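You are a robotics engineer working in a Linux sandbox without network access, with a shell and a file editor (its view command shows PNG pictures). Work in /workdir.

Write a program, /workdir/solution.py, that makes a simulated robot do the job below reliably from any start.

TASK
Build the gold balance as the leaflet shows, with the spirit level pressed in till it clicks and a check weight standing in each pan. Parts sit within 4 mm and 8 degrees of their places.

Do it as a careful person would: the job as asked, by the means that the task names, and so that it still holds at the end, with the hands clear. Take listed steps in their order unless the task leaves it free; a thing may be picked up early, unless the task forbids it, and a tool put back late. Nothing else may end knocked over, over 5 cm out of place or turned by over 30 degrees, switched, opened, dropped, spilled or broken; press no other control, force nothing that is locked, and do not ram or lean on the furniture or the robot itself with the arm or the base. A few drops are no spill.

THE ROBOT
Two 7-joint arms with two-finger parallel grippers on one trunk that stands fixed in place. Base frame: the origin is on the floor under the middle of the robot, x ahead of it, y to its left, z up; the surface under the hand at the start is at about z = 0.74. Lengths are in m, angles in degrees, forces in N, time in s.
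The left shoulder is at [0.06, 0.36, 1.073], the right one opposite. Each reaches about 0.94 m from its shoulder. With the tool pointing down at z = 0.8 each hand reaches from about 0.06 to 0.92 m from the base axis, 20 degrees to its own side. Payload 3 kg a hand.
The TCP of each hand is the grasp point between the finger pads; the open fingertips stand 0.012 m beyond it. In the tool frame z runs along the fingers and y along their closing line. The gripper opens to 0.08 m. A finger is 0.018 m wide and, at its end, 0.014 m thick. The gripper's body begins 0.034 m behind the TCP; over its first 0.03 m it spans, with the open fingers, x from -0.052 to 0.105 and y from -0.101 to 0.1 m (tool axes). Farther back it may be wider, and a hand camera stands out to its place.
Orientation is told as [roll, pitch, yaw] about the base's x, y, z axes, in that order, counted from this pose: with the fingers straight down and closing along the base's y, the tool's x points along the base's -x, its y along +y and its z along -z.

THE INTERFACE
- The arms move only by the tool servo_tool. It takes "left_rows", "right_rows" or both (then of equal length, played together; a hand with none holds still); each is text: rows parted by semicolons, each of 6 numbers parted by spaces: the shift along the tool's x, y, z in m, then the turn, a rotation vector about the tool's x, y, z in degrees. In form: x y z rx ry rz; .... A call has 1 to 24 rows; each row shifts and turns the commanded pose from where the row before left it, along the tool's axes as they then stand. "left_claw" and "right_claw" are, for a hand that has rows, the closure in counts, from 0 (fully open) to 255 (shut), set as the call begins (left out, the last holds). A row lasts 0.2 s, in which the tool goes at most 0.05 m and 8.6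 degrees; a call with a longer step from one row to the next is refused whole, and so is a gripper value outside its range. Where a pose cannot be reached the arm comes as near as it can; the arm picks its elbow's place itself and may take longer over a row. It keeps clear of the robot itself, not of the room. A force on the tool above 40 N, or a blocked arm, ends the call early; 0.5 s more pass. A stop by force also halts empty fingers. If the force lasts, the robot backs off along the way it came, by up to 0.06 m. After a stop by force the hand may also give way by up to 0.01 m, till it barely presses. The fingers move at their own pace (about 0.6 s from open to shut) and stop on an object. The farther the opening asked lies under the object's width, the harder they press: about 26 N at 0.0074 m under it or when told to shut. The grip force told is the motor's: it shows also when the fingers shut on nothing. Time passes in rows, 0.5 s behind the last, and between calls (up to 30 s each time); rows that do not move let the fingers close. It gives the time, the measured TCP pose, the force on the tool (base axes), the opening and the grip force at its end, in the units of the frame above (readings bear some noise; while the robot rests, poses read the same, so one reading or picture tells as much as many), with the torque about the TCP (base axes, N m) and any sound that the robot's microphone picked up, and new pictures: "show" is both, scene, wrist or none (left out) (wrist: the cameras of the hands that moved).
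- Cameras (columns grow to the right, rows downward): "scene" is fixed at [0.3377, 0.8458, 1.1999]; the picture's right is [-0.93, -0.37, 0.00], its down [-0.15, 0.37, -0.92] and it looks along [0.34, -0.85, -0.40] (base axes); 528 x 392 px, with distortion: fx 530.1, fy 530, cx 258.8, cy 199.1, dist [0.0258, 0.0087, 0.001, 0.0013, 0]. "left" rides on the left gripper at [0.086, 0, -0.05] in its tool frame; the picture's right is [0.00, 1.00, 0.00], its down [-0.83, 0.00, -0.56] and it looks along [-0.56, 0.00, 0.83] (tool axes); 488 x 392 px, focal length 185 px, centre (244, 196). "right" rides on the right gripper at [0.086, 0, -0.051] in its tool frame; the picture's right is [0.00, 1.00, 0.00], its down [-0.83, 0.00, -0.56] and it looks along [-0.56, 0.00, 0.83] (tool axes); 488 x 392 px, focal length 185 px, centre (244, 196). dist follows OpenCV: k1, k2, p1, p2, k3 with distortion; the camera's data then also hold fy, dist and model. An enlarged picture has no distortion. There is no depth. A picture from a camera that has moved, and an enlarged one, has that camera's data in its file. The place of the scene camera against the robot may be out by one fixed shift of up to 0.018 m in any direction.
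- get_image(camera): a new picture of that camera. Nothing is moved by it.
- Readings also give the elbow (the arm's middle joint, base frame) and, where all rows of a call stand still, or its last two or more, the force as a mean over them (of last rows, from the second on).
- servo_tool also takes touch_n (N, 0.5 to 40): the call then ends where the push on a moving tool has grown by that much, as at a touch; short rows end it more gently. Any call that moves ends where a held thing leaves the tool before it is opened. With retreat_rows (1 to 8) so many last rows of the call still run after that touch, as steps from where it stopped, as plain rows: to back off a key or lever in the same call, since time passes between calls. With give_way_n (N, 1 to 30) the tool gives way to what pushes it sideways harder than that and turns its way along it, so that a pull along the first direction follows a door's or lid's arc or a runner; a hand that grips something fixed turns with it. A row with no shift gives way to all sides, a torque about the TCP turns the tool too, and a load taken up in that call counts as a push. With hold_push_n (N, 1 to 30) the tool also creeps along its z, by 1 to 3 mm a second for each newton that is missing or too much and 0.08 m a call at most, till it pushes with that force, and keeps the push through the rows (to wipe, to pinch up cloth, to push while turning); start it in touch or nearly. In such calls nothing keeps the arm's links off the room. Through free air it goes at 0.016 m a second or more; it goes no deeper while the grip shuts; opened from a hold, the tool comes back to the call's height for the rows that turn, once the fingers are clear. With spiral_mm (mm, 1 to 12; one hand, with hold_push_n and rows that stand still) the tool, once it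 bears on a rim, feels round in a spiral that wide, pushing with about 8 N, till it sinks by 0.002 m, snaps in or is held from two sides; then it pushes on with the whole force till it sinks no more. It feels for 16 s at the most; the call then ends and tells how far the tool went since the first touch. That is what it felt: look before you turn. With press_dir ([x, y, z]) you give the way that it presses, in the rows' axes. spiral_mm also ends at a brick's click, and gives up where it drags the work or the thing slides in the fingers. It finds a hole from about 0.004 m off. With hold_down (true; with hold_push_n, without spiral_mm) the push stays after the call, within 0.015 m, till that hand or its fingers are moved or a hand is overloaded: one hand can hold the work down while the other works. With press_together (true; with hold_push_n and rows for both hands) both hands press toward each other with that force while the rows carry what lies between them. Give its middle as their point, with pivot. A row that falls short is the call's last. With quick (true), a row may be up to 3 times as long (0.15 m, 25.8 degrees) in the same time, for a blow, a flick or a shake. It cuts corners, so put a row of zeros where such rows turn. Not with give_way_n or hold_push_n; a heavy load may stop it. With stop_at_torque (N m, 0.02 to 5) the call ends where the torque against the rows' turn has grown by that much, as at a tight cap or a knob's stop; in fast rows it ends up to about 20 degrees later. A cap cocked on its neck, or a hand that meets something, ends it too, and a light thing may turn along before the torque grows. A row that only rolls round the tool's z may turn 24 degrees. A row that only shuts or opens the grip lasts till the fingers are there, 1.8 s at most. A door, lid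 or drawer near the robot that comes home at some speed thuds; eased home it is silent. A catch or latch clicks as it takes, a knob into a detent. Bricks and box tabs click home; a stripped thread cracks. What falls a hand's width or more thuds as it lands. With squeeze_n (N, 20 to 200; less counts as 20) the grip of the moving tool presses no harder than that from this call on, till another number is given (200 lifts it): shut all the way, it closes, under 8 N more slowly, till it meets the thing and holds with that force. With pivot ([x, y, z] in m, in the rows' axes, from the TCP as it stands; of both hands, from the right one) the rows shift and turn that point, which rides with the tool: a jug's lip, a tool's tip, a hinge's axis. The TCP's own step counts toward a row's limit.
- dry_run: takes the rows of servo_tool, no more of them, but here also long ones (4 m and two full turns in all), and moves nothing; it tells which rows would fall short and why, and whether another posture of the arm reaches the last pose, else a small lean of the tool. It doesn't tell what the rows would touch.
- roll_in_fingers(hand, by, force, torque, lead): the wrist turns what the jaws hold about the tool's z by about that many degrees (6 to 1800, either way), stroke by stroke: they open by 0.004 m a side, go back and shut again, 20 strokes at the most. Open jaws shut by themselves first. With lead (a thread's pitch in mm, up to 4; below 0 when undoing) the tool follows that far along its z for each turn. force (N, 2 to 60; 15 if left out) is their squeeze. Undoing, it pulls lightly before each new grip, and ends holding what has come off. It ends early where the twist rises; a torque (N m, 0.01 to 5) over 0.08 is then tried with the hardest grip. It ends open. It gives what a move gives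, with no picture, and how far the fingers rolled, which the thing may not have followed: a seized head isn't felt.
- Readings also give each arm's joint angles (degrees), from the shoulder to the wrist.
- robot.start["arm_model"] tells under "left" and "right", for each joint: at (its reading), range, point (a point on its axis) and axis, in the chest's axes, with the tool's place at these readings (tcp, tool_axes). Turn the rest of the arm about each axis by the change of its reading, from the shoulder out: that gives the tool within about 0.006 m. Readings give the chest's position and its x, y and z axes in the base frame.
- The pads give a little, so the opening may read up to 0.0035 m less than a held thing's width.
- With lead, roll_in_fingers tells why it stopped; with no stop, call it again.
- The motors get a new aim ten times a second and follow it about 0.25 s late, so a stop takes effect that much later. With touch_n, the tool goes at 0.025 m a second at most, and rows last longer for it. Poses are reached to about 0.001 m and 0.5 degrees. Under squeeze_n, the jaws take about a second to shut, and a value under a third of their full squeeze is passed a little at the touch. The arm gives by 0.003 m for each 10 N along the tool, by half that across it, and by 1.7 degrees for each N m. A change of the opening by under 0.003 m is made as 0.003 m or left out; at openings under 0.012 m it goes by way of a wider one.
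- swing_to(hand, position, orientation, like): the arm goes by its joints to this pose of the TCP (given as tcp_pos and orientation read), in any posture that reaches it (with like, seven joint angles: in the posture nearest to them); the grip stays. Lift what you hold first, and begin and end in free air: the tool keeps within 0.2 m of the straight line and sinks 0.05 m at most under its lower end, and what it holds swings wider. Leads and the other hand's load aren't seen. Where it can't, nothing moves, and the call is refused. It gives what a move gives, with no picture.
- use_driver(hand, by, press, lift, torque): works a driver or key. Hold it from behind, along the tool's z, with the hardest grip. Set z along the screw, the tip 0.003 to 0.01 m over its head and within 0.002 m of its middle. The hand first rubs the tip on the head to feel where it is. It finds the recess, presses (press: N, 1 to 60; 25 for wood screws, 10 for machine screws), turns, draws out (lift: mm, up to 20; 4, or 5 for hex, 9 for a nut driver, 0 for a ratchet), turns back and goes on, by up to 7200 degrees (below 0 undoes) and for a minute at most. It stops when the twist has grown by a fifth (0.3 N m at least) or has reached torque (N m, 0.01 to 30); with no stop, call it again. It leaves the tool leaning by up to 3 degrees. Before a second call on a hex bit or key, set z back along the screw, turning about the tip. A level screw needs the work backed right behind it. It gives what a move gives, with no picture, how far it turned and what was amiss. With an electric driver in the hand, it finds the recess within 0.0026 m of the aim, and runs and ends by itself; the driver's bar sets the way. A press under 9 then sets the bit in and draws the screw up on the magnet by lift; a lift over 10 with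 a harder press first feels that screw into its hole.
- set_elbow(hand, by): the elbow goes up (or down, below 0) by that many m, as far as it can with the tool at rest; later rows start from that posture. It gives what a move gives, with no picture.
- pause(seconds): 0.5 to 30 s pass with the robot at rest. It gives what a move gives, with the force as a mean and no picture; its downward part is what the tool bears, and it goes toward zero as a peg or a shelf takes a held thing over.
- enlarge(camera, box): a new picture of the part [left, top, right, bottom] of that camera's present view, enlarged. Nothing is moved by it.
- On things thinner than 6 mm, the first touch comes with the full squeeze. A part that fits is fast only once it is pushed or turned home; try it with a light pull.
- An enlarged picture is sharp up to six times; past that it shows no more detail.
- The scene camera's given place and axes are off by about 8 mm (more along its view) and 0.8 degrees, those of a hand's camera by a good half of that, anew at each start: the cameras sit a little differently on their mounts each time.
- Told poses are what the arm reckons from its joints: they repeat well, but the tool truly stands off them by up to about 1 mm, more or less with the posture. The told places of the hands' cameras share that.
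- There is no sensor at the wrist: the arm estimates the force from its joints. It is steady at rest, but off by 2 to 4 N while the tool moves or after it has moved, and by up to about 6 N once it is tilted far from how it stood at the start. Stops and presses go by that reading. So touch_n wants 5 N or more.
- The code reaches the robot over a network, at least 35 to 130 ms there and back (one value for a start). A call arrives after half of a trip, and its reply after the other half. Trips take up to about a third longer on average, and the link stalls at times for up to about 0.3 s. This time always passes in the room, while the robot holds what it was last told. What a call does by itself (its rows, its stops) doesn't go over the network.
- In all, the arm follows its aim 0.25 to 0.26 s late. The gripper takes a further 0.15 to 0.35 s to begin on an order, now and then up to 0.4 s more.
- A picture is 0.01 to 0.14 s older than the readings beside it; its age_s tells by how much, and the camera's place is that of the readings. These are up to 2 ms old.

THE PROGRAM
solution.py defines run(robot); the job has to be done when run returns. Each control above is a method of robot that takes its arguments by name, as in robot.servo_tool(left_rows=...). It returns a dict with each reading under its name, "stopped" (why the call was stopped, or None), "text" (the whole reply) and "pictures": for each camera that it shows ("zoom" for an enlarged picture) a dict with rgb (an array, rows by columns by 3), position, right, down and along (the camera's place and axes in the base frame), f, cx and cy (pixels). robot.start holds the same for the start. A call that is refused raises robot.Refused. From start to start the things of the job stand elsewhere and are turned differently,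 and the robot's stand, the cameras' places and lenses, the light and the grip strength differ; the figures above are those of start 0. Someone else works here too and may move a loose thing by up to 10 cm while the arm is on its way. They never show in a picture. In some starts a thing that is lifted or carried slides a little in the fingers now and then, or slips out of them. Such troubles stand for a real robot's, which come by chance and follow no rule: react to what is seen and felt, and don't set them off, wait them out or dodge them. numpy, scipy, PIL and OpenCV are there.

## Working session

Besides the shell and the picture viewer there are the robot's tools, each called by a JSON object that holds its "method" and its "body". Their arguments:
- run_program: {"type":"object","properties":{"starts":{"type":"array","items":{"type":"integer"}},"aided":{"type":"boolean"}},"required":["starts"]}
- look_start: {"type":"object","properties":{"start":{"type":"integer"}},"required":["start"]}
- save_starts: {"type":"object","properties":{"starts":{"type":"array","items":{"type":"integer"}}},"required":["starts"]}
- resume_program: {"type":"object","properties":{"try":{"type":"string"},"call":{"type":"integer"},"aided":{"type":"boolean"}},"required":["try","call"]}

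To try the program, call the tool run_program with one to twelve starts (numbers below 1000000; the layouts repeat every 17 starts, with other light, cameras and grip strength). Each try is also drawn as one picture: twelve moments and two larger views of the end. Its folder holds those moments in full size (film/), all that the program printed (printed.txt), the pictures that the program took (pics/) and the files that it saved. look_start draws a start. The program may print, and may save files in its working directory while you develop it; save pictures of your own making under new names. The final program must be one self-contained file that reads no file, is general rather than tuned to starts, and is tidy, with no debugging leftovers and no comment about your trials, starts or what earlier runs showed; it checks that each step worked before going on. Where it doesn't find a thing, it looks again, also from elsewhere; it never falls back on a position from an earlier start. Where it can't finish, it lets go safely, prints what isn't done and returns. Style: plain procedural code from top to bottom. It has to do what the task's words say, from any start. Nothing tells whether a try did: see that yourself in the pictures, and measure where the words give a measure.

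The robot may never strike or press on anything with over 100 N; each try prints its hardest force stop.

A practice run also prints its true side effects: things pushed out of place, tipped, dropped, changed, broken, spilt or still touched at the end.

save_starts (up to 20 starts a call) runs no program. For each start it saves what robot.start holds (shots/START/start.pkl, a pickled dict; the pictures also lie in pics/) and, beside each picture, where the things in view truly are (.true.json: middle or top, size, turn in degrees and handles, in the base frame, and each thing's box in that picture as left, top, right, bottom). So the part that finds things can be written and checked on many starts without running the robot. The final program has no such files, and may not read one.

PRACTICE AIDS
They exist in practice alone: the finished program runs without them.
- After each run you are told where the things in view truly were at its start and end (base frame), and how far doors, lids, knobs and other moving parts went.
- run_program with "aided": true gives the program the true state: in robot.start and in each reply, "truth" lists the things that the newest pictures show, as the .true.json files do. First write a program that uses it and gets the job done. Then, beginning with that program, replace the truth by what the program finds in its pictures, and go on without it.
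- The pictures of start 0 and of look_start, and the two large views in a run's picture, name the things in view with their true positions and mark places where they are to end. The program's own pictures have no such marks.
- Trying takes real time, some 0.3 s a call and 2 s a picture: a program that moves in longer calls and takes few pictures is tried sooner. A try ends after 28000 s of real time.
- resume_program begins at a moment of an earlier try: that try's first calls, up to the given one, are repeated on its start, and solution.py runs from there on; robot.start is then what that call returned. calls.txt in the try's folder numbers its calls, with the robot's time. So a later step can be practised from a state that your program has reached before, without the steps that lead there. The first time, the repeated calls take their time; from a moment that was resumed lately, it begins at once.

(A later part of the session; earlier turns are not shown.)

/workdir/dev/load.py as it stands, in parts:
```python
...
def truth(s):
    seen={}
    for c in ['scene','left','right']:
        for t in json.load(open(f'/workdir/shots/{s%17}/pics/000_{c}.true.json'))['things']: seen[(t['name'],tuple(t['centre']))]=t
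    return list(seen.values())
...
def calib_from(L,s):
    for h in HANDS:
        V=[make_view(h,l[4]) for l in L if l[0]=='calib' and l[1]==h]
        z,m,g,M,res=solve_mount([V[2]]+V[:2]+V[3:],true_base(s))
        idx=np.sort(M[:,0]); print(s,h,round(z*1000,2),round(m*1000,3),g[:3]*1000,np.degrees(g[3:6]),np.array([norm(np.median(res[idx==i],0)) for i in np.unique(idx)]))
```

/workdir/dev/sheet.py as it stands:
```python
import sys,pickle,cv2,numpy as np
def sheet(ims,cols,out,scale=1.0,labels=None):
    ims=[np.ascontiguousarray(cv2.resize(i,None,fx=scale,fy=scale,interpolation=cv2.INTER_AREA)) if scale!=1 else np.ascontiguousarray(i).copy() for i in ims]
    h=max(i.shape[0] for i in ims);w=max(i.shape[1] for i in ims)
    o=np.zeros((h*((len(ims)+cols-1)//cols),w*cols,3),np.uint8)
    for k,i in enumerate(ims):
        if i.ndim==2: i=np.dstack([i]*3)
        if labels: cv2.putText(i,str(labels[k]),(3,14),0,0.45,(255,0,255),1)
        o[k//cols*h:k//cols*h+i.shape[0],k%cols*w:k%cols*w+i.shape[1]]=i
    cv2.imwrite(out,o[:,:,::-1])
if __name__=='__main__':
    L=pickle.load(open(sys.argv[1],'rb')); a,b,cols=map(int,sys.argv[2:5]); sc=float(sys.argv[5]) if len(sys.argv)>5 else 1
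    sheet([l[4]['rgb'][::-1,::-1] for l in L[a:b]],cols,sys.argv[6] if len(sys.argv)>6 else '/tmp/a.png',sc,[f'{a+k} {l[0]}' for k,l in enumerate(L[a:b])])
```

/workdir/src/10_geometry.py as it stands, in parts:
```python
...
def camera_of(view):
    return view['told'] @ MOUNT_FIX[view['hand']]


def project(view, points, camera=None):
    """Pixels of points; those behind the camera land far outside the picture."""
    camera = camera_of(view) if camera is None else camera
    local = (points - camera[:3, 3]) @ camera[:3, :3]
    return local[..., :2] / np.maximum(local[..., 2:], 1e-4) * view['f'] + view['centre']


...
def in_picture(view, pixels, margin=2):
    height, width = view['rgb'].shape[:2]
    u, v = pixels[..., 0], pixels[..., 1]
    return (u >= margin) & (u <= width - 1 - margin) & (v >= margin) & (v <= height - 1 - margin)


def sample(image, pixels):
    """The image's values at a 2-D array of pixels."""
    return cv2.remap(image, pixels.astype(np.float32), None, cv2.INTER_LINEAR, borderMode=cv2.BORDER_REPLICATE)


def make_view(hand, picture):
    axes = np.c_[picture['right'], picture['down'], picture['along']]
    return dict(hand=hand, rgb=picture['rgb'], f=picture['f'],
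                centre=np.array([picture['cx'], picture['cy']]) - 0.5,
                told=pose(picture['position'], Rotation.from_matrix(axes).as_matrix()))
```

```bash
cd /workdir; cat src/00_head.py src/10_geometry.py src/20_shapes.py src/25_kit.py
```

```text
"""Builds the gold balance: finds the parts with the hand cameras and sets them in, step by step."""
import itertools

import cv2
import numpy as np
from numpy.linalg import inv, norm
from scipy import ndimage
from scipy.optimize import least_squares
from scipy.spatial.transform import Rotation

MM = 0.001
UP = np.array([0.0, 0.0, 1.0])
HANDS = ('left', 'right')
MOUNT_FIX = {hand: np.eye(4) for hand in HANDS}  # each camera's true pose against the told one


# ---------------------------------------------------------------- poses and pictures

def pose(position=(0, 0, 0), rotation=None):
    matrix = np.eye(4)
    matrix[:3, 3] = position
    if rotation is not None:
        matrix[:3, :3] = rotation
    return matrix


def turn(axis, degrees):
    """A pose that only turns, about 'x', 'y', 'z' or a direction."""
    axis = np.eye(3)['xyz'.index(axis)] if isinstance(axis, str) else unit(axis)
    return pose(rotation=cv2.Rodrigues(axis * np.radians(degrees))[0])


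def nudge(six):
    """A pose from a shift and a rotation vector."""
    return pose(six[:3], cv2.Rodrigues(np.array(six[3:6], float))[0])


def shifted(matrix, by):
    return pose(by) @ matrix


def apply(matrix, points):
    return points @ matrix[:3, :3].T + matrix[:3, 3]


def unit(vectors):
    vectors = np.asarray(vectors, float)
    return vectors / (norm(vectors, axis=-1, keepdims=True) + 1e-12)


def degrees_between(a, b):
    return np.degrees(np.arccos(np.clip(unit(a) @ unit(b), -1, 1)))


def rotation_vector(matrix):
    return Rotation.from_matrix(matrix[:3, :3]).as_rotvec()


def turned_onto(matrix, column, direction):
    """The pose turned the shortest way, about its own origin, till that axis has the direction."""
    axis = np.cross(matrix[:3, column], direction)
    if norm(axis) < 1e-9:
        axis = matrix[:3, (column + 1) % 3]
    spin = turn(axis, degrees_between(matrix[:3, column], direction))
    return pose(matrix[:3, 3], spin[:3, :3] @ matrix[:3, :3])


def camera_of(view):
    return view['told'] @ MOUNT_FIX[view['hand']]


def project(view, points, camera=None):
    """Pixels of points; those behind the camera land far outside the picture."""
    camera = camera_of(view) if camera is None else camera
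    local = (points - camera[:3, 3]) @ camera[:3, :3]
    return local[..., :2] / np.maximum(local[..., 2:], 1e-4) * view['f'] + view['centre']


def on_level(view, pixels, height, camera=None):
    """Where the rays through pixels meet a level plane."""
    camera = camera_of(view) if camera is None else camera
    rays = np.c_[(pixels - view['centre']) / view['f'], np.ones(len(pixels))] @ camera[:3, :3].T
    return camera[:3, 3] + rays * ((height - camera[2, 3]) / rays[:, 2:])


def in_picture(view, pixels, margin=2):
    height, width = view['rgb'].shape[:2]
    u, v = pixels[..., 0], pixels[..., 1]
    return (u >= margin) & (u <= width - 1 - margin) & (v >= margin) & (v <= height - 1 - margin)


def sample(image, pixels):
    """The image's values at a 2-D array of pixels."""
    return cv2.remap(image, pixels.astype(np.float32), None, cv2.INTER_LINEAR, borderMode=cv2.BORDER_REPLICATE)


def make_view(hand, picture):
    axes = np.c_[picture['right'], picture['down'], picture['along']]
    return dict(hand=hand, rgb=picture['rgb'], f=picture['f'],
                centre=np.array([picture['cx'], picture['cy']]) - 0.5,
                told=pose(picture['position'], Rotation.from_matrix(axes).as_matrix()))


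# ---------------------------------------------------------------- shapes, as convex solids and edges

def box(x0, x1, y0, y1, z0, z1):
    return dict(low=np.array([x0, y0, z0]) * MM, high=np.array([x1, y1, z1]) * MM, frame=np.eye(4))


def tipped(solid, frame):
    return dict(solid, frame=frame)


def lathe(*profile, at=(0, 0)):
    """A round solid from its (radius, height) corners, foot first."""
    return dict(profile=np.array(profile) * MM, at=np.array([*at, 0]) * MM)


def ring(radius, height, at=(0, 0), sunk=0):
    """A circle that shows on a top face, or that far down in a mouth."""
    angles = np.linspace(0, 2 * np.pi, 25)
    x, y = at[0] + radius * np.cos(angles), at[1] + radius * np.sin(angles)
    return dict(line=np.c_[x, y, 0 * x + height - sunk] * MM, sunk=sunk * MM)


def oblong(x0, x1, y0, y1, height, sunk=0):
    line = [[x, y, height - sunk] for x, y in [(x0, y0), (x1, y0), (x1, y1), (x0, y1), (x0, y0)]]
    return dict(line=np.array(line) * MM, sunk=sunk * MM)


def spread(start, end, spacing):
    count = max(1, int(round(norm(end - start) / spacing)))
    return start + np.outer((np.arange(count) + 0.5) / count, end - start)


def box_parts(solid, spacing):
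    """A box's planes, corners, and edge points with their tangents and the normals of both faces."""
    low, high, frame = solid['low'], solid['high'], solid['frame']
    axes = frame[:3, :3].T
    planes = np.r_[np.c_[axes, high + axes @ frame[:3, 3]], np.c_[-axes, -low - axes @ frame[:3, 3]]]
    edges = []
    for along, side_a, side_b in itertools.product(range(3), (-1, 1), (-1, 1)):
        a, b = (along + 1) % 3, (along + 2) % 3
        start = low.copy()
        start[a], start[b] = (high if side_a > 0 else low)[a], (high if side_b > 0 else low)[b]
        for point in spread(start, start + np.eye(3)[along] * (high - low), spacing):
            edges.append([apply(frame, point), axes[along], side_a * axes[a], side_b * axes[b]])
    return np.tile(planes, (3, 1)), apply(frame, np.array(list(itertools.product(*zip(low, high))))), edges


def lathe_parts(solid, spacing):
    """A round solid's cones (planes and corners), the points of its rims, and points along its wall."""
    profile, at = solid['profile'], solid['at']
    angles = np.arange(16) * np.pi / 8
    outward = np.c_[np.cos(angles), np.sin(angles), 0 * angles]
    cones, rims, walls = [], [], []
    for (r0, z0), (r1, z1) in zip(profile, profile[1:]):
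        if z1 > z0:
            slope = (r1 - r0) / (z1 - z0)
            sides = np.c_[outward - slope * UP, outward @ at + 0.98 * r0 - slope * z0] / np.hypot(1, slope)
            corners = np.r_[outward * r0 + z0 * UP, outward * r1 + z1 * UP] + at
            cones.append((np.r_[sides, [[0, 0, 1, z1], [0, 0, -1, -z0]]], corners))
            walls += [[*at[:2], z, r, slope] for r, z in spread(np.array([r0, z0]), np.array([r1, z1]), spacing)]
    steps = unit(np.diff(np.r_[[[0, profile[0, 1]]], profile, [[0, profile[-1, 1]]]], axis=0))
    for (r, z), before, after in zip(profile, steps, steps[1:]):
        if before[0] * after[1] - before[1] * after[0] > 0.05:
            out_r, out_z = unit([before[1] + after[1], -before[0] - after[0]])
            for angle in np.linspace(0, 2 * np.pi, max(8, int(2 * np.pi * r / spacing)), endpoint=False):
                radial = np.array([np.cos(angle), np.sin(angle), 0])
                rims.append([at + r * radial + z * UP, np.cross(UP, radial), out_r * radial + out_z * UP])
    return cones, rims, walls


def gap_to(planes, points):
    """About how far points are outside the nearest solid; below zero inside."""
    return (np.tensordot(points, planes[..., :3], (-1, -1)) - planes[..., 3]).max(-1).min(-1)


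def ray_spans(planes, origins, directions):
    """For each ray and solid, where the ray enters and leaves; it misses where it would leave first."""
    room = planes[..., 3] - np.tensordot(origins, planes[..., :3], (-1, -1))
    rate = np.tensordot(directions, planes[..., :3], (-1, -1)) + 1e-12
    cuts = room / rate
    return np.where(rate < 0, cuts, -np.inf).max(-1), np.where(rate > 0, cuts, np.inf).min(-1)


def make_shape(solids, marks=(), spacing=1.5):
    spacing *= MM
    pieces, edges, creases, walls = [], [], [], []
    for solid in solids:
        if 'profile' in solid:
            cones, rims, wall = lathe_parts(solid, spacing)
            pieces, edges, walls = pieces + cones, edges + rims, walls + wall
        else:
            planes, corners, crease = box_parts(solid, spacing)
            pieces, creases = pieces + [(planes, corners)], creases + crease
    planes = np.array([piece[0] for piece in pieces])
    for point, tangent, a, b in creases:
        if gap_to(planes, point + 0.1 * MM * np.array([a - b, b - a])).min() > 0:
            edges.append([point, tangent, unit(a + b)])
    edges = [[point, tangent, point + 0.2 * MM * out] for point, tangent, out in edges]
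    plain = len(edges)
    for mark in marks:
        for start, end in zip(mark['line'], mark['line'][1:]):
            lift = (mark['sunk'] + 0.2 * MM) * UP
            edges += [[point, unit(end - start), point + lift] for point in spread(start, end, spacing)]
    corners = [piece[1] for piece in pieces]
    low, high = np.vstack(corners).min(0), np.vstack(corners).max(0)
    return dict(planes=planes, corners=corners, edges=np.array(edges), plain=plain,
                walls=np.array(walls).reshape(-1, 5), middle=(low + high) / 2, size=high - low,
                round=all('profile' in solid for solid in solids))


def outline(shape, eye):
    """The shape's edges as seen from a point: points, tangents, and whether each bounds it or is a mark."""
    edges = [shape['edges']]
    axis, radius, slope = shape['walls'][:, :3], shape['walls'][:, 3], shape['walls'][:, 4]
    to_eye = eye - axis
    cosine = (radius + slope * to_eye[:, 2]) / (np.hypot(to_eye[:, 0], to_eye[:, 1]) + 1e-9)
    for side in (-1, 1):
        angle = np.arctan2(to_eye[:, 1], to_eye[:, 0]) + side * np.arccos(np.clip(cosine, -1, 1))
        radial = np.c_[np.cos(angle), np.sin(angle), 0 * angle]
        points = axis + radius[:, None] * radial
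        wall = np.stack([points, unit(slope[:, None] * radial + UP), points + 0.2 * MM * radial], 1)
        edges.append(wall[abs(cosine) < 0.97])
    points, tangents, probes = np.concatenate(edges).transpose(1, 0, 2)
    sight = unit(eye - probes)
    enters, leaves = ray_spans(shape['planes'], probes, sight)
    hits = enters < leaves
    marked = (np.arange(len(points)) >= shape['plain']) & (np.arange(len(points)) < len(shape['edges']))
    shown = ~(hits & (leaves > 0)).any(1) & (abs((tangents * sight).sum(1)) < 0.96)
    shown &= ~marked | (sight[:, 2] > np.where(probes[:, 2] - points[:, 2] > 0.3 * MM, 0.7, 0.25))
    return points[shown], tangents[shown], (marked | ~hits.any(1))[shown]


def hidden_by(things, points, eye):
    """Which points lie behind any of the things, a list of (kind, pose)."""
    hidden = np.zeros(len(points), bool)
    centre = points.mean(0)
    reach = norm(points - centre, axis=1).max()
    for kind, where in things:
        shape = SHAPES[kind]
        middle = apply(where, shape['middle'])
        share = np.clip((middle - eye) @ (centre - eye) / norm(centre - eye) ** 2, 0, 1)
        if norm(eye + share * (centre - eye) - middle) < norm(shape['size']) / 2 + reach:
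            local = apply(inv(where), points)
            enters, leaves = ray_spans(shape['planes'], local, unit(apply(inv(where), eye) - local))
            hidden |= ((enters < leaves - 0.1 * MM) & (leaves > 1.5 * MM)).any(1)
    return hidden


# ---------------------------------------------------------------- the kit, in mm
# A part's frame lies in the middle of its foot. The frames of the base and of the job board lie in the middle of the
# marble's top, with x to the back.

BOARD_TOP = -24
TABLE_TOP = -33
LEAFLET_LEAN = turn('y', 28)

SHAPES = dict(
    base=make_shape([box(-49.9, 49.9, -130, 130, BOARD_TOP, -0.6)],
                    [ring(9.35, 0, (0, 92), 1.5), ring(9.35, 0, (0, -92), 1.5), ring(8.3, 0, (-33, 0), 1.5),
                     oblong(-12.3, 12.3, -9.35, 9.35, 0, 1.5)], spacing=2.5),
    board=make_shape([box(-200, 90, -370, 370, TABLE_TOP, BOARD_TOP),
                      box(-58, -51, -78, 78, BOARD_TOP, -18), box(51, 58, -78, 78, BOARD_TOP, -18),
                      box(-30, 30, 131, 138, BOARD_TOP, -18), box(-30, 30, -138, -131, BOARD_TOP, -18),
                      box(-131, -99, 56, 64, BOARD_TOP, -16), box(-131, -99, -64, -56, BOARD_TOP, -16),
                      box(0, 30, 240, 340, BOARD_TOP, -11), box(-6, 36, 172, 208, BOARD_TOP, -11),
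                      box(12, 38, -260, -170, BOARD_TOP, 13),
                      box(-85, -65, 174, 206, BOARD_TOP, -8), box(-87, -63, 248, 272, BOARD_TOP, -13)],
                     [ring(4.1, 13, (25, -191), 0.8), ring(4.1, 13, (25, -239), 0.8)], spacing=4),
    leaflet=make_shape([tipped(box(0, 2, -210, 210, 0, 300), LEAFLET_LEAN)], spacing=10),
    level=make_shape([lathe((7, 0), (8, 1), (8, 13.6), (7, 14.6))], [ring(3, 14.6)], 1),
    collar=make_shape([lathe((7, 0), (7.5, 0.5), (7.5, 9.5), (7, 10))], [ring(2.8, 10, sunk=1)], 1),
    post=make_shape([lathe((8, 0), (9, 1), (9, 66.4), (8.4, 67))], [ring(4, 67, sunk=4)]),
    carrier=make_shape([lathe((1.3, 0), (3.5, 6), (3.5, 34), (8.5, 34), (9, 34.5), (9, 43.2), (8.2, 44), (4.5, 44),
                              (4.5, 49), (3.5, 50))], spacing=1),
    weight=make_shape([lathe((8.4, 0), (9, 0.6), (9, 22), (5.5, 24.5), (5.5, 26), (8, 28), (8, 29.5), (6.5, 31))],
                      spacing=1),
    pan=make_shape([lathe((10, 0), (10, 7), (24, 9), (29, 14), (29, 23))], [ring(27.8, 23)], 2),
    pointer=make_shape([lathe((1.5, 0), (2.3, 1), (2.3, 8), (6, 8), (6, 16.5), (4.5, 18), (1.9, 18), (0.6, 50))],
                       spacing=1),
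    plate=make_shape([box(-1.4, 1.4, -7, 7, 0, 44), box(-1.4, 1.4, -23, 23, 44, 72)]),
    pillar=make_shape([box(-12, 12, -9, 9, 0, 66), box(-12, -6.3, -9, 9, 66, 76), box(6.3, 12, -9, 9, 66, 76),
                       box(-12, -6.3, -9, -2.75, 76, 84.2), box(-12, -6.3, 2.75, 9, 76, 84.2),
                       box(6.3, 12, -9, -2.75, 76, 84.2), box(6.3, 12, 2.75, 9, 76, 84.2),
                       box(12, 23.8, -10.3, 10.3, 56, 76)], [oblong(15.9, 19.9, -7.3, 7.3, 76, 2)]),
    beam=make_shape([box(-5.5, 5.5, -82, 82, 0, 14), box(-9.7, 9.7, 82, 102, 0, 14), box(-9.7, 9.7, -102, -82, 0, 14),
                     box(-12.6, -5.5, -2.3, 2.3, 7.6, 12), box(5.5, 12.6, -2.3, 2.3, 7.6, 12),
                     lathe((2.5, 14), (2.5, 21), (1.5, 22), at=(0, 46)),
                     lathe((2.5, 14), (2.5, 21), (1.5, 22), at=(0, -46))],
                    [ring(5.6, 14, (0, 92)), ring(5.6, 14, (0, -92)), ring(3.7, 14)], 2),
    hand=make_shape([box(-20, 20, -103, 103, -105, -34), box(-53, -20, -18, 18, -82, -44),
                     tipped(box(-13, 13, -13, 13, -26, 0), pose((86 * MM, 0, -50 * MM)) @ turn('y', -34)),
                     lathe((45, -260), (45, -105))], spacing=4),
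    finger=make_shape([box(-9, 9, 0, 14, -8, 12), tipped(box(-10, 10, 0, 7, -27, 0), pose((0, 7 * MM, -6 * MM)) @ turn('x', 33)),
                       box(-10.5, 10.5, 10, 26, -34, -24)]),
)
```

```bash
cd /workdir; cat src/30_fit.py src/40_calib.py dev/load.py dev/lib0.py dev/e5.py
```

```text
# ---------------------------------------------------------------- fitting a shape to pictures

def edge_offsets(view, pixels, normals, reach):
    """How far along its normal the likeliest edge lies from each pixel, and how clear it is (0 to 1)."""
    if 'smooth' not in view:
        view['smooth'] = cv2.GaussianBlur(np.sqrt(view['rgb'].astype(np.float32) + 8), (0, 0), 0.9)
        view['grain'] = float(np.median(norm(view['smooth'][:, 2:] - view['smooth'][:, :-2], axis=2)))
    steps = np.arange(-int(reach) - 3, int(reach) + 4)
    across = pixels[:, None] + steps[:, None] * normals[:, None]
    tangents = normals[:, None, ::-1] * [1, -1]
    colours = sum(sample(view['smooth'], across + k * tangents) for k in (-2, 0, 2)) / 3
    slope = norm(colours[:, 2:] - colours[:, :-2], axis=2)
    before, here, after = slope[:, :-2], slope[:, 1:-1], slope[:, 2:]
    offsets = steps[2:-2] + np.clip(peak_shift(before, here, after), -0.5, 0.5)
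    strength = np.maximum(here - 1.2 * view['grain'], 0) * ((here >= before) & (here > after))
    clarity = strength / (strength + 0.35)
    rows, best = np.arange(len(pixels)), (clarity * np.exp(-(offsets / reach) ** 2)).argmax(1)
    return offsets[rows, best], clarity[rows, best]


def edge_readings(shape, where, view, reach, cover):
    """For the shape's edges in one view: points, the way across each edge, its offset, clarity and weight."""
    camera = camera_of(view)
    eye = camera[:3, 3]
    points, tangents, bounding = outline(shape, apply(inv(where), eye))
    points, tangents = apply(where, points), tangents @ where[:3, :3].T
    pixels = project(view, points)
    keep = in_picture(view, pixels, 5)
    if keep.any():
        keep[keep] = ~hidden_by(list(cover) + view.get('own hand', []), points[keep], eye)
    if not keep.any():
        return np.zeros((0, 9))
    points, tangents, pixels = points[keep], tangents[keep], pixels[keep]
    across = unit(np.cross(tangents, points - eye))
    normals = unit(project(view, points + 0.1 * MM * tangents) - pixels)[:, ::-1] * [1, -1]
    scale = ((project(view, points + 0.1 * MM * across) - pixels) * normals).sum(1) / (0.1 * MM)
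    offsets, clarity = edge_offsets(view, pixels, normals, max(1.5, reach * np.median(abs(scale))))
    return np.c_[points, across, offsets / scale, clarity, np.where(bounding[keep], 1.0, 0.25)]


def fit(kind, guess, views, cover=(), slack=(5, 5, 5, 10, 10, 10), frame=np.eye(4), reaches=(2, 1.2, 0.7, 0.5)):
    """The pose near the guess at which the shape's edges lie best on those of the views, and how well (0 to 1).

    slack tells how far it may be from the guess, in mm along and degrees about the frame's axes."""
    shape, axes = SHAPES[kind], frame[:3, :3]
    slack = np.r_[np.array(slack[:3]) * MM, np.radians(slack[3:])]
    about = pose(apply(guess, shape['middle']), axes)
    change, where, quality = np.zeros(6), guess, 0.0
    for reach in np.repeat(reaches, 2) * MM:
        readings = np.vstack([edge_readings(shape, where, view, reach, cover) for view in views])
        if len(readings) < 12:
            return guess, 0.0
        across, (offsets, clarity, weights) = readings[:, 3:6], readings[:, 6:].T
        rates = np.c_[across @ axes, np.cross(readings[:, :3] - apply(where, shape['middle']), across) @ axes]
        stiffness = np.diag(slack ** -2.0)
        if shape['round']:
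            spin = np.r_[np.zeros(3), where[:3, 2] @ axes]
            stiffness = stiffness + 1e4 * np.outer(spin, spin)
        step = np.zeros(6)
        for _ in range(4):
            trust = weights * clarity / (1 + ((offsets - rates @ step) / (0.4 * reach)) ** 2) / (0.6 * MM) ** 2
            step = np.linalg.solve(rates.T * trust @ rates + stiffness, rates.T * trust @ offsets - stiffness @ change)
        change += step
        where = about @ nudge(change) @ inv(about) @ guess
        quality = np.average(clarity * np.exp(-((offsets - rates @ step) / reach) ** 2), weights=weights)
    return where, quality


# ---------------------------------------------------------------- camera calibration

def vein_matches(views, base, height, search):
    """Pixel pairs of the same patches of marble in the first view and in each other view."""
    step, half = 0.4 * MM, 25
    x, y = np.meshgrid(np.arange(-75 * MM, 75 * MM, step), np.arange(-155 * MM, 155 * MM, step))
    grid = apply(base, np.dstack([x, y, 0 * x]))
    grid[..., 2] = height
    flats = []
    for view in views:
        pixels = project(view, grid)
        grey = sample(cv2.cvtColor(view['rgb'], cv2.COLOR_RGB2GRAY).astype(np.float32), pixels)
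        veins = cv2.GaussianBlur(grey, (0, 0), 1.2) - cv2.GaussianBlur(grey, (0, 0), 6)
        flats.append((np.tanh(veins / 8), in_picture(view, pixels), pixels))
    plain = (abs(x) < 48 * MM) & (abs(y) < 128 * MM) & flats[0][1]
    for hole_x, hole_y in [(0, 90 * MM), (0, -90 * MM), (0, 0), (-30 * MM, 0)]:
        plain &= np.hypot(x - hole_x, y - hole_y) > 13 * MM
    reach = int(search / step)
    matches = []
    for row, col in itertools.product(range(0, x.shape[0], 18), range(0, x.shape[1], 18)):
        patch = np.s_[row - half:row + half + 1, col - half:col + half + 1]
        if min(row, col) < half + reach or not plain[patch].all():
            continue
        window = np.s_[row - half - reach:row + half + reach + 1, col - half - reach:col + half + reach + 1]
        for index, (flat, shown, pixels) in enumerate(flats[1:], 1):
            likeness = cv2.matchTemplate(flat[window], flats[0][0][patch], cv2.TM_CCOEFF_NORMED)
            i, j = np.unravel_index(likeness.argmax(), likeness.shape)
            if likeness[i, j] < 0.65 or not (0 < i < likeness.shape[0] - 1 and 0 < j < likeness.shape[1] - 1):
                continue
            r, c = row - reach + i, col - reach + j
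            if shown[r - half:r + half + 1, c - half:c + half + 1].all():
                spot = [[[c + peak_shift(*likeness[i, j - 1:j + 2]), r + peak_shift(*likeness[i - 1:i + 2, j])]]]
                matches.append([index, *flats[0][2][row, col], *sample(pixels, np.array(spot))[0, 0]])
    return np.array(matches).reshape(-1, 5)


def peak_shift(before, peak, after):
    return 0.5 * (after - before) / np.maximum(2 * peak - before - after, 1e-9)


def solve_mount(views, base):
    """Sets the camera's mount so that the marble lies alike in all views; gives its height and the misfit."""
    hand = views[0]['hand']
    guess = np.r_[np.zeros(6), base[2, 3]]

    def misfits(values, matches):
        fix = nudge(values)
        gaps = [values[:6] / [50, 50, 50, 100, 100, 100]]
        first = on_level(views[0], matches[:, 1:3], values[6], views[0]['told'] @ fix)
        for index, view in enumerate(views):
            own = matches[:, 0] == index
            gaps.append((on_level(view, matches[own, 3:], values[6], view['told'] @ fix) - first[own])[:, :2].ravel())
        return np.concatenate(gaps) / MM

    for search, scale in [(24 * MM, 1.0), (8 * MM, 0.4), (2.5 * MM, 0.3)]:
        MOUNT_FIX[hand] = nudge(guess)
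        matches = vein_matches(views, base, guess[6], search)
        for loss in ('soft_l1', 'cauchy'):
            guess = least_squares(misfits, guess, args=(matches,), loss=loss, f_scale=scale, x_scale=0.01).x
    MOUNT_FIX[hand] = nudge(guess)
    used = (np.bincount(matches[:, 0].astype(int), minlength=len(views)) >= 4).sum()
    return guess[6], np.median(abs(misfits(guess, matches))) * MM if used >= 4 else np.inf, guess, matches, misfits(guess, matches)[6:].reshape(-1,2)


import glob,pickle,sys,os,time,json
sys.path.insert(0,'/workdir/dev')
from sheet import sheet
for _f in sorted(glob.glob('/workdir/src/*.py')): exec(compile(open(_f).read(),_f,'exec'))
np.set_printoptions(precision=2,suppress=True,linewidth=200)
def truth(s):
    seen={}
    for c in ['scene','left','right']:
        for t in json.load(open(f'/workdir/shots/{s%17}/pics/000_{c}.true.json'))['things']: seen[(t['name'],tuple(t['centre']))]=t
    return list(seen.values())
def true_base(s):
    return pose(np.array([t for t in truth(s) if t['name']=='red pointer'][0]['centre'])*[1,1,0]+[0.075,-0.26,0.773])
NAMES={'balance pillar':'pillar','gold balance beam':'beam','index plate':'plate','red pointer':'pointer','guide post':'post','trim collar':'collar','pan carrier':'carrier','brass pan':'pan','check weight':'weight','spirit level':'level'}
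def draw(view,things,scale=1,col=(255,0,255)):
    im=cv2.resize(view['rgb'],None,fx=scale,fy=scale,interpolation=cv2.INTER_CUBIC)
    for kind,T in things:
        p,t,b=outline(SHAPES[kind],apply(inv(T),camera_of(view)[:3,3]))
        for (u,v),k in zip((project(view,apply(T,p))+0.5)*scale-0.5,b):
            if abs(u)<5000 and abs(v)<5000: cv2.circle(im,(int(u*16),int(v*16)),14,col if k else (0,255,255),-1,cv2.LINE_AA,4)
    return im
def at_middle(kind,c,R=np.eye(4)):
    return pose(c)@R@pose(-SHAPES[kind]['middle'])
def calib_from(L,s):
    for h in HANDS:
        V=[make_view(h,l[4]) for l in L if l[0]=='calib' and l[1]==h]
        z,m,g,M,res=solve_mount([V[2]]+V[:2]+V[3:],true_base(s))
        idx=np.sort(M[:,0]); print(s,h,round(z*1000,2),round(m*1000,3),g[:3]*1000,np.degrees(g[3:6]),np.array([norm(np.median(res[idx==i],0)) for i in np.unique(idx)]))
import numpy as np, cv2, pickle
from scipy.spatial.transform import Rotation as Rot
R0=np.diag([-1.,1.,-1.])
S={}
def rpy(r,p,y): return Rot.from_euler('xyz',[r,p,y],degrees=True).as_matrix()@R0
def init(robot):
    S['robot']=robot; S['last']=robot.start; S['log']=[]
def pose(h):
    r=S['last']; return np.array(r[h+'_tcp_pos']), rpy(*r[h+'_orientation'])
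def rows(p0,Ra,p1,Rb,step=0.04,ang=8):
    rv=Rot.from_matrix(Ra.T@Rb).as_rotvec()
    n=int(max(1,np.ceil(np.linalg.norm(p1-p0)/step),np.ceil(np.degrees(np.linalg.norm(rv))/ang)))
    out=[];R=Ra
    for i in range(n):
        out.append(np.r_[R.T@(p1-p0)/n,np.degrees(rv)/n]); R=R@Rot.from_rotvec(rv/n).as_matrix()
    return out
def txt(rs): return ';'.join(' '.join(f'{v:.5f}' for v in r) for r in rs)
def move(h,p,R,step=0.04,**kw):
    p0,Ra=pose(h); rs=rows(p0,Ra,np.array(p,float),R,step)
    for i in range(0,len(rs),24):
        S['last']=S['robot'].servo_tool(**{h+'_rows':txt(rs[i:i+24])},**kw)
        if S['last']['stopped']: print('STOP',S['last']['stopped']); break
    p2,R2=pose(h)
    print(h,'err',np.round((p2-p)*1000,1),round(np.degrees(Rot.from_matrix(R2.T@R).magnitude()),2),S['last']['t'],S['last'][h+'_joint angles'])
    return S['last']
CP=np.array([0.086,0,-0.0505]); CR=np.array([[0,1,0],[-0.8276,0,-0.5613],[-0.5613,0,0.8276]])
def zoom(h,P,half,tag=''):
    p,R=pose(h); c=CR@(R.T@(np.array(P)-p)-CP); u=244+185.3*c[0]/c[2]; v=196+185.3*c[1]/c[2]
    w=max(41,185.3*half/c[2]); hh=w*392/488
    u=np.clip(u,w,488-w); v=np.clip(v,hh,392-hh)
    r=S['robot'].enlarge(camera=h,box=[int(u-w),int(v-hh),int(u+w),int(v+hh)])
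    S['log'].append((tag,h,p,R,r['pictures']['zoom'],r.get('truth')))
    return r
def look(h,P,d,R,off=0):
    """put the camera at distance d from P, P being off degrees above the optical axis"""
    a=np.radians(off); ray=R@(CR[2]*np.cos(a)-CR[1]*np.sin(a))
    return move(h,np.array(P)-d*ray-R@CP,R)
def save(): pickle.dump(S['log'],open('log.pkl','wb'))
def both(pl,Rl,pr,Rr):
    a=rows(*pose('left'),np.array(pl,float),Rl); b=rows(*pose('right'),np.array(pr,float),Rr)
    n=max(len(a),len(b)); a+= [np.zeros(6)]*(n-len(a)); b+=[np.zeros(6)]*(n-len(b))
    for i in range(0,n,24):
        S['last']=S['robot'].servo_tool(left_rows=txt(a[i:i+24]),right_rows=txt(b[i:i+24]))
def shot(h,box,tag):
    r=S['robot'].enlarge(camera=h,box=box)
    p,R=pose(h)
    S['log'].append((tag,h,p,R,r['pictures']['zoom'],{k:v for k,v in S['last'].items() if k not in('pictures','text')}))
AIM={}
def M4(h):
    p,R=pose(h); T=np.eye(4); T[:3,:3]=R; T[:3,3]=p; return T
def go(goals,settle=2,step=0.04,**kw):
    rs={h:rows(AIM[h][0],AIM[h][1],np.array(p,float),R,step) for h,(p,R) in goals.items()}
    n=max(len(r) for r in rs.values())+settle
    for i in range(0,n,24):
        S['last']=S['robot'].servo_tool(**{h+'_rows':txt((r+[np.zeros(6)]*n)[:n][i:i+24]) for h,r in rs.items()},**kw)
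    for h,(p,R) in goals.items():
        p=np.array(p,float); m=pose(h); e=Rot.from_matrix(m[1]@R.T).as_rotvec()
        a=1 if np.linalg.norm(m[0]-p)>0.003 else GAIN[0]
        if a==1: print('short',h,m[0]-p)
        AIM[h]=(p+a*(m[0]-p),Rot.from_rotvec(a*e).as_matrix()@R)
        ERR.append(np.r_[(m[0]-p)*1000,np.degrees(e)])
ERR=[];GAIN=[0.2]
def survey_and_calib(robot):
    init(robot)
    S['last']=robot.pause(seconds=0.5)
    for h in ['left','right']: AIM[h]=pose(h)
    T=robot.start['truth']
    B=np.array([t for t in T if t['name']=='red pointer'][0]['centre'])+[0.075,-0.26,0]; B[2]=0.773
    for k,(x,pit) in enumerate([(0.506,0),(0.656,0),(0.80,-10)]):
        for j in ([0,1,2,3] if k%2==0 else [3,2,1,0]):
            go({'left':([x,0.49-0.14*j,1.0],rpy(0,pit,0)),'right':([x,-0.07-0.14*j,1.0],rpy(0,pit,0))},settle=3)
            for h in ['left','right']: shot(h,[122,20,366,216],'survey')
    for h,s in [('left',1),('right',-1)]:
        go({'left':([0.5,0.42,1.0],rpy(0,0,0)),'right':([0.5,-0.42,1.0],rpy(0,0,0))})
        P=B+[-0.01,s*0.05,0]
        for (r,p,y,d) in [(0,0,0,0.2),(0,0,-80,0.115),(0,0,0,0.115),(0,0,80,0.115),(0,-28,0,0.135),(25*s,0,0,0.135),(0,-20,-s*70,0.13),(-20*s,0,-s*20,0.13)]:
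            R=rpy(r,p,y); go({h:(P-d*R[:,2],R)},settle=4)
            shot(h,[163,115,325,245] if d<0.15 else [163,90,325,220],'calib')
        go({h:([0.55,s*0.3,1.0],rpy(0,0,0))})
    return T,B
def closeups(T,B,extra=()):
    for t in sorted(list(T)+list(extra),key=lambda t:-t['centre'][1]):
        if t['name'] in('balance base','balance job board','leaflet'): continue
        P=np.array(t['centre']); h='left' if P[1]>0 else 'right'; s=1 if h=='left' else -1
        o='right' if s>0 else 'left'
        if abs(AIM[o][0][1])<0.41 : go({o:([0.5,-s*0.42,1.0],rpy(0,0,0))})
        sh=np.array([0.06,0.36*s]); v=P[:2]-sh; az=np.degrees(np.arctan2(v[1],v[0])); far=np.linalg.norm(v)
        for y in [-65,0,65]:
            lean=max(0,(far-0.76)/0.004)+(15 if y==0 else 0)
            R=Rot.from_euler('zyz',[y,-lean,az],degrees=True).as_matrix()@R0
            go({h:(P-max(0.11,(0.89-P[2])/-R[2,2])*R[:,2],R)},settle=3)
            zoom(h,P,max(t['size'])*0.62+0.01,t['name']); S['log'][-1]=S['log'][-1][:5]+(t,)
```

```bash
cd /workdir; ls pics dev runs/008_start1 runs/008_start1/pics | head -80; cat dev/sheet.py; cat > dev/t1.py <<'E'
exec(open('/workdir/dev/load.py').read())
for s in [0,1]:
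    for t in truth(s): print(s,t['name'],np.round(t['centre'],4),np.round(t['size'],4),t.get('yaw'),t.get('tilt'),{k:v for k,v in t.items() if k not in('name','centre','size','yaw','tilt','box')})
E
OMP_NUM_THREADS=1 python dev/t1.py
```

```text
dev:
dims.py
e1.py
e2.py
e3.py
e4.py
e5.py
e6.py
e7.py
fix0.pkl
lib0.py
load.py
sheet.py

pics:

runs/008_start1:
calls.txt
film
film.png
log.pkl
pics
printed.txt
solution.py

runs/008_start1/pics:
000_left.json
000_left.png
000_right.json
000_right.png
000_scene.json
000_scene.png
003_zoom.json
003_zoom.png
004_zoom.json
004_zoom.png
007_zoom.json
007_zoom.png
008_zoom.json
008_zoom.png
010_zoom.json
010_zoom.png
011_zoom.json
011_zoom.png
013_zoom.json
013_zoom.png
014_zoom.json
014_zoom.png
017_zoom.json
017_zoom.png
018_zoom.json
018_zoom.png
020_zoom.json
020_zoom.png
021_zoom.json
021_zoom.png
023_zoom.json
023_zoom.png
024_zoom.json
024_zoom.png
027_zoom.json
027_zoom.png
028_zoom.json
028_zoom.png
030_zoom.json
030_zoom.png
031_zoom.json
031_zoom.png
033_zoom.json
033_zoom.png
034_zoom.json
034_zoom.png
037_zoom.json
037_zoom.png
038_zoom.json
038_zoom.png
040_zoom.json
040_zoom.png
041_zoom.json
041_zoom.png
import sys,pickle,cv2,numpy as np
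def sheet(ims,cols,out,scale=1.0,labels=None):
    ims=[np.ascontiguousarray(cv2.resize(i,None,fx=scale,fy=scale,interpolation=cv2.INTER_AREA)) if scale!=1 else np.ascontiguousarray(i).copy() for i in ims]
    h=max(i.shape[0] for i in ims);w=max(i.shape[1] for i in ims)
    o=np.zeros((h*((len(ims)+cols-1)//cols),w*cols,3),np.uint8)
    for k,i in enumerate(ims):
        if i.ndim==2: i=np.dstack([i]*3)
        if labels: cv2.putText(i,str(labels[k]),(3,14),0,0.45,(255,0,255),1)
        o[k//cols*h:k//cols*h+i.shape[0],k%cols*w:k%cols*w+i.shape[1]]=i
    cv2.imwrite(out,o[:,:,::-1])
if __name__=='__main__':
    L=pickle.load(open(sys.argv[1],'rb')); a,b,cols=map(int,sys.argv[2:5]); sc=float(sys.argv[5]) if len(sys.argv)>5 else 1
    sheet([l[4]['rgb'][::-1,::-1] for l in L[a:b]],cols,sys.argv[6] if len(sys.argv)>6 else '/tmp/a.png',sc,[f'{a+k} {l[0]}' for k,l in enumerate(L[a:b])])
0 balance pillar [0.84 0.11 0.78] [0.02 0.04 0.09] 9.0 0 {'foot_top_z': [0.74, 0.826]}
0 gold balance beam [0.58 0.21 0.76] [0.2  0.03 0.02] -98.0 0 {'foot_top_z': [0.749, 0.771]}
0 index plate [0.65 0.2  0.79] [0.05 0.   0.07] -90.0 2 {'foot_top_z': [0.751, 0.823]}
0 red pointer [0.65 0.27 0.78] [0.01 0.01 0.05] -90.0 0 {'foot_top_z': [0.752, 0.802]}
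0 guide post [0.49 0.26 0.75] [0.02 0.02 0.07] -89.0 90 {'foot_top_z': [0.738, 0.759]}
0 trim collar [0.61 0.14 0.75] [0.01 0.01 0.01] -74.0 0 {'foot_top_z': [0.749, 0.759]}
0 pan carrier [ 0.81 -0.24  0.75] [0.02 0.02 0.05] 155.0 69 {'foot_top_z': [0.735, 0.773]}
0 brass pan [ 0.62 -0.14  0.76] [0.06 0.06 0.02] -90.0 0 {'foot_top_z': [0.749, 0.772]}
0 check weight [ 0.53 -0.29  0.76] [0.02 0.02 0.03] 17.0 0 {'foot_top_z': [0.749, 0.78]}
0 guide post [0.58 0.37 0.78] [0.02 0.02 0.07] -132.0 0 {'foot_top_z': [0.749, 0.816]}
0 trim collar [0.55 0.3  0.75] [0.01 0.01 0.01] 2.0 0 {'foot_top_z': [0.749, 0.759]}
0 pan carrier [ 0.82 -0.2   0.75] [0.02 0.02 0.05] 71.0 99 {'foot_top_z': [0.738, 0.765]}
0 brass pan [0.6  0.01 0.76] [0.06 0.06 0.02] 40.0 0 {'foot_top_z': [0.749, 0.772]}
0 check weight [ 0.74 -0.34  0.76] [0.02 0.02 0.03] 21.0 0 {'foot_top_z': [0.749, 0.78]}
0 spirit level [0.52 0.31 0.75] [0.02 0.02 0.01] -174.0 0 {'foot_top_z': [0.74, 0.755]}
0 balance base [0.73 0.01 0.76] [0.26 0.1  0.02] -90.0 0 {'foot_top_z': [0.749, 0.773]}
1 balance pillar [0.87 0.09 0.79] [0.02 0.04 0.09] -113.0 0 {'foot_top_z': [0.749, 0.835]}
1 gold balance beam [0.57 0.07 0.76] [0.2  0.03 0.02] -129.0 7 {'foot_top_z': [0.74, 0.779]}
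1 index plate [0.7  0.2  0.79] [0.05 0.   0.07] -90.0 2 {'foot_top_z': [0.751, 0.823]}
1 red pointer [0.7  0.27 0.78] [0.01 0.01 0.05] -90.0 0 {'foot_top_z': [0.752, 0.802]}
1 guide post [0.67 0.37 0.78] [0.02 0.02 0.07] 49.0 0 {'foot_top_z': [0.749, 0.816]}
1 trim collar [0.85 0.23 0.75] [0.01 0.01 0.01] 47.0 0 {'foot_top_z': [0.749, 0.759]}
1 pan carrier [ 0.82 -0.28  0.76] [0.02 0.02 0.05] 11.0 80 {'foot_top_z': [0.741, 0.771]}
1 brass pan [ 0.72 -0.26  0.76] [0.06 0.06 0.02] -17.0 0 {'foot_top_z': [0.749, 0.772]}
1 check weight [0.69 0.01 0.76] [0.02 0.02 0.03] -125.0 0 {'foot_top_z': [0.749, 0.78]}
1 guide post [0.61 0.42 0.75] [0.02 0.02 0.07] -178.0 90 {'foot_top_z': [0.736, 0.762]}
1 trim collar [0.74 0.34 0.75] [0.01 0.01 0.01] 178.0 0 {'foot_top_z': [0.749, 0.759]}
1 pan carrier [ 0.87 -0.15  0.75] [0.02 0.02 0.05] -89.0 63 {'foot_top_z': [0.733, 0.772]}
1 brass pan [ 0.68 -0.37  0.76] [0.06 0.06 0.02] 79.0 28 {'foot_top_z': [0.73, 0.782]}
1 check weight [ 0.73 -0.19  0.76] [0.02 0.02 0.03] -99.0 0 {'foot_top_z': [0.749, 0.78]}
1 spirit level [0.87 0.4  0.75] [0.02 0.02 0.01] -3.0 90 {'foot_top_z': [0.738, 0.757]}
1 balance job board [0.72 0.01 0.76] [0.74 0.29 0.05] -90.0 0 {'foot_top_z': [0.74, 0.786]}
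```

View /workdir/start0/pics/000_scene.png

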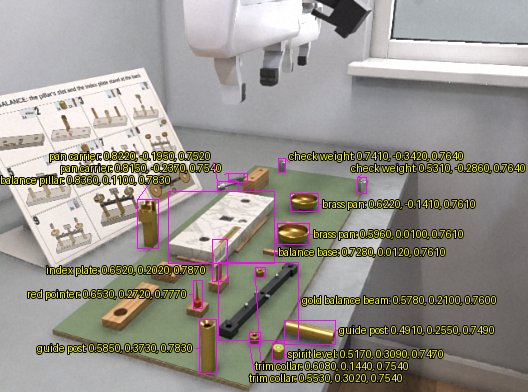

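```bash
cd /workdir; cat > dev/t2.py <<'E'
exec(open('/workdir/dev/load.py').read())
FIX={}
for s in [0,1,2,3,5,6,7,10,12,13,14,15,16]:
    L=pickle.load(open(glob.glob(f'/workdir/runs/00[78]_start{s}/log.pkl')[0],'rb'))
    t=time.time()
    calib_from(L,s); FIX[s]={h:MOUNT_FIX[h].copy() for h in HANDS}; print(time.time()-t)
pickle.dump(FIX,open('/workdir/dev/fixes.pkl','wb'))
E
OMP_NUM_THREADS=1 python dev/t2.py
```

```text
0 left 772.94 0.111 [-3.8  -1.03 -1.86] [ 0.17  0.47 -0.06] [0.12 0.13 0.24 0.22 0.19 0.11 0.22]
0 right 772.53 0.11 [-2.81  0.82  3.08] [ 0.19 -0.66  0.29] [0.1  0.26 0.08 0.19 0.25 0.09 0.48]
3.2490410804748535
1 left 772.9 0.06 [-1.24  1.68  3.07] [-0.23 -0.59  0.19] [0.07 0.09 0.08 0.31 0.23 0.03 0.05]
1 right 772.35 0.125 [ 3.85 -4.29  1.38] [-0.55 -0.52  0.42] [0.06 0.2  0.12 0.87 0.17 0.24 0.36]
3.228482961654663
2 left 773.7 0.087 [-6.08  0.71  0.17] [-0.2   0.64 -0.15] [0.01 0.05 0.17 0.27 0.23 0.11 0.3 ]
2 right 773.18 0.109 [-2.52  2.74 -0.97] [ 0.27 -0.09 -0.17] [0.11 0.12 0.16 0.16 0.35 0.14 0.2 ]
3.8223519325256348
3 left 773.44 0.099 [ 1.12 -2.28  4.25] [ 0.04  0.72 -0.51] [0.08 0.02 0.18 0.74 0.19 0.32 0.15]
3 right 772.61 0.104 [0.08 0.6  2.42] [ 0.34 -0.37  0.82] [0.06 0.12 0.13 1.38 0.3  0.2  0.1 ]
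3.510777711868286
5 left 772.83 0.078 [-1.71 -3.57  5.57] [ 0.29 -0.19  0.33] [0.01 0.07 0.23 0.05 0.15 0.43 0.16]
5 right 772.87 0.106 [-1.46  7.21  2.87] [-0.9   0.71  0.19] [0.04 0.38 0.21 0.32 0.15 0.18 0.16]
3.0766355991363525
6 left 772.61 0.085 [-2.5   1.44 -1.55] [-0.18 -0.6   0.12] [0.07 0.09 0.18 0.35 0.33 0.01 0.08]
6 right 772.67 0.098 [ 2.37 -0.89 -4.3 ] [-0.05  0.09 -0.19] [0.05 0.17 0.09 0.65 0.18 0.48 0.05]
4.324830770492554
7 left 772.7 0.102 [-3.16 -2.01 -8.95] [ 0.15  0.55 -0.45] [0.06 0.14 0.09 0.19 0.43 0.13 0.2 ]
7 right 773.42 0.111 [ 2.09  0.82 -4.62] [-0.2   0.49 -0.38] [0.02 0.24 0.29 0.49 0.16 0.06 0.21]
4.309561491012573
10 left 772.82 0.072 [ 4.21 -3.86 -0.86] [ 0.11  0.62 -0.07] [0.05 0.05 0.07 0.12 0.14 0.07 0.33]
10 right 773.28 0.116 [-0.63 -1.33  1.64] [ 0.    0.02 -0.14] [0.02 0.34 0.11 0.27 0.53 0.14 0.12]
3.38004732131958
12 left 773.28 0.19 [ 3.47 -1.85 11.16] [-0.36 -1.36  2.14] [0.08 0.22 0.07 0.61 0.68 0.27 0.5 ]
12 right 772.93 0.11 [ 2.75 -1.48 -0.07] [ 0.17  0.1  -0.12] [0.05 0.15 0.12 0.38 0.36 0.18 0.39]
3.3139171600341797
13 left 773.33 0.084 [-4.94 -1.75  7.82] [-0.35 -0.22  0.27] [0.05 0.13 0.17 0.22 0.06 0.4  0.07]
13 right 772.32 0.07 [ 0.46 -1.34  2.84] [-0.35  0.37  0.13] [0.04 0.37 0.08 0.16 0.09 0.13 0.09]
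3.8429388999938965
14 left 772.98 0.089 [-2.53  0.5   0.18] [ 0.03 -0.02  0.43] [0.04 0.15 0.35 0.05 0.45 0.03 0.27]
14 right 772.93 0.115 [ 7.56 -0.31  8.51] [-0.09  0.08 -0.27] [0.02 0.15 0.24 0.06 0.57 0.31 0.31]
4.454845666885376
15 left 773.06 0.101 [-5.3   3.09  0.68] [ 0.34  0.13 -0.12] [0.05 0.19 0.21 0.25 0.24 0.09 0.12]
15 right 772.93 0.094 [-0.52 -3.35 -0.91] [-0.3   0.53 -0.19] [0.03 0.24 0.3  0.13 0.13 0.08 0.18]
4.517111301422119
16 left 773.25 0.12 [-6.09  0.32  1.4 ] [ 0.61  0.19 -0.5 ] [0.07 0.08 0.35 0.09 0.45 0.39 0.27]
16 right 772.56 0.118 [-1.21  1.86  4.13] [-0.02  0.5   0.17] [0.08 0.2  0.37 0.1  0.47 0.32 0.1 ]
4.486711740493774
```

```bash
cd /workdir; cat >> dev/load.py <<'E'
def load_run(s,fix=True):
    L=pickle.load(open(glob.glob(f'/workdir/runs/00[78]_start{s}/log.pkl')[0],'rb'))
    F=pickle.load(open('/workdir/dev/fixes.pkl','rb'))[s]
    for h in HANDS: MOUNT_FIX[h]=F[h] if fix else np.eye(4)
    return L
STARTS=[0,1,2,3,5,6,7,10,12,13,14,15,16]
E
cat > dev/t3.py <<'E'
exec(open('/workdir/dev/load.py').read())
def mosaic(V,z=0.749,step=0.001):
    y,x=np.meshgrid(np.arange(0.62,-0.62,-step),np.arange(1.0,0.36,-step))
    g=np.dstack([x,y,0*x+z]); out=np.zeros(x.shape+(3,),np.uint8); best=np.full(x.shape,9.)
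    for v in V:
        p=project(v,g); d=norm(g[...,:2]-camera_of(v)[:2,3],axis=2); m=in_picture(v,p)&(d<best)
        out[m]=sample(v['rgb'],p)[m]; best[m]=d[m]
    return out
ims=[]
for s in map(int,sys.argv[1:]):
    L=load_run(s); V=[make_view(l[1],l[4]) for l in L if l[0]=='survey']
    ims.append(mosaic(V))
sheet(ims,1,'/tmp/a.png')
sheet([v['rgb'][::-1,::-1] for v in V[8:16]],4,'/tmp/b.png')
E
OMP_NUM_THREADS=1 python dev/t3.py 1 3
```

```text
(no output)
```

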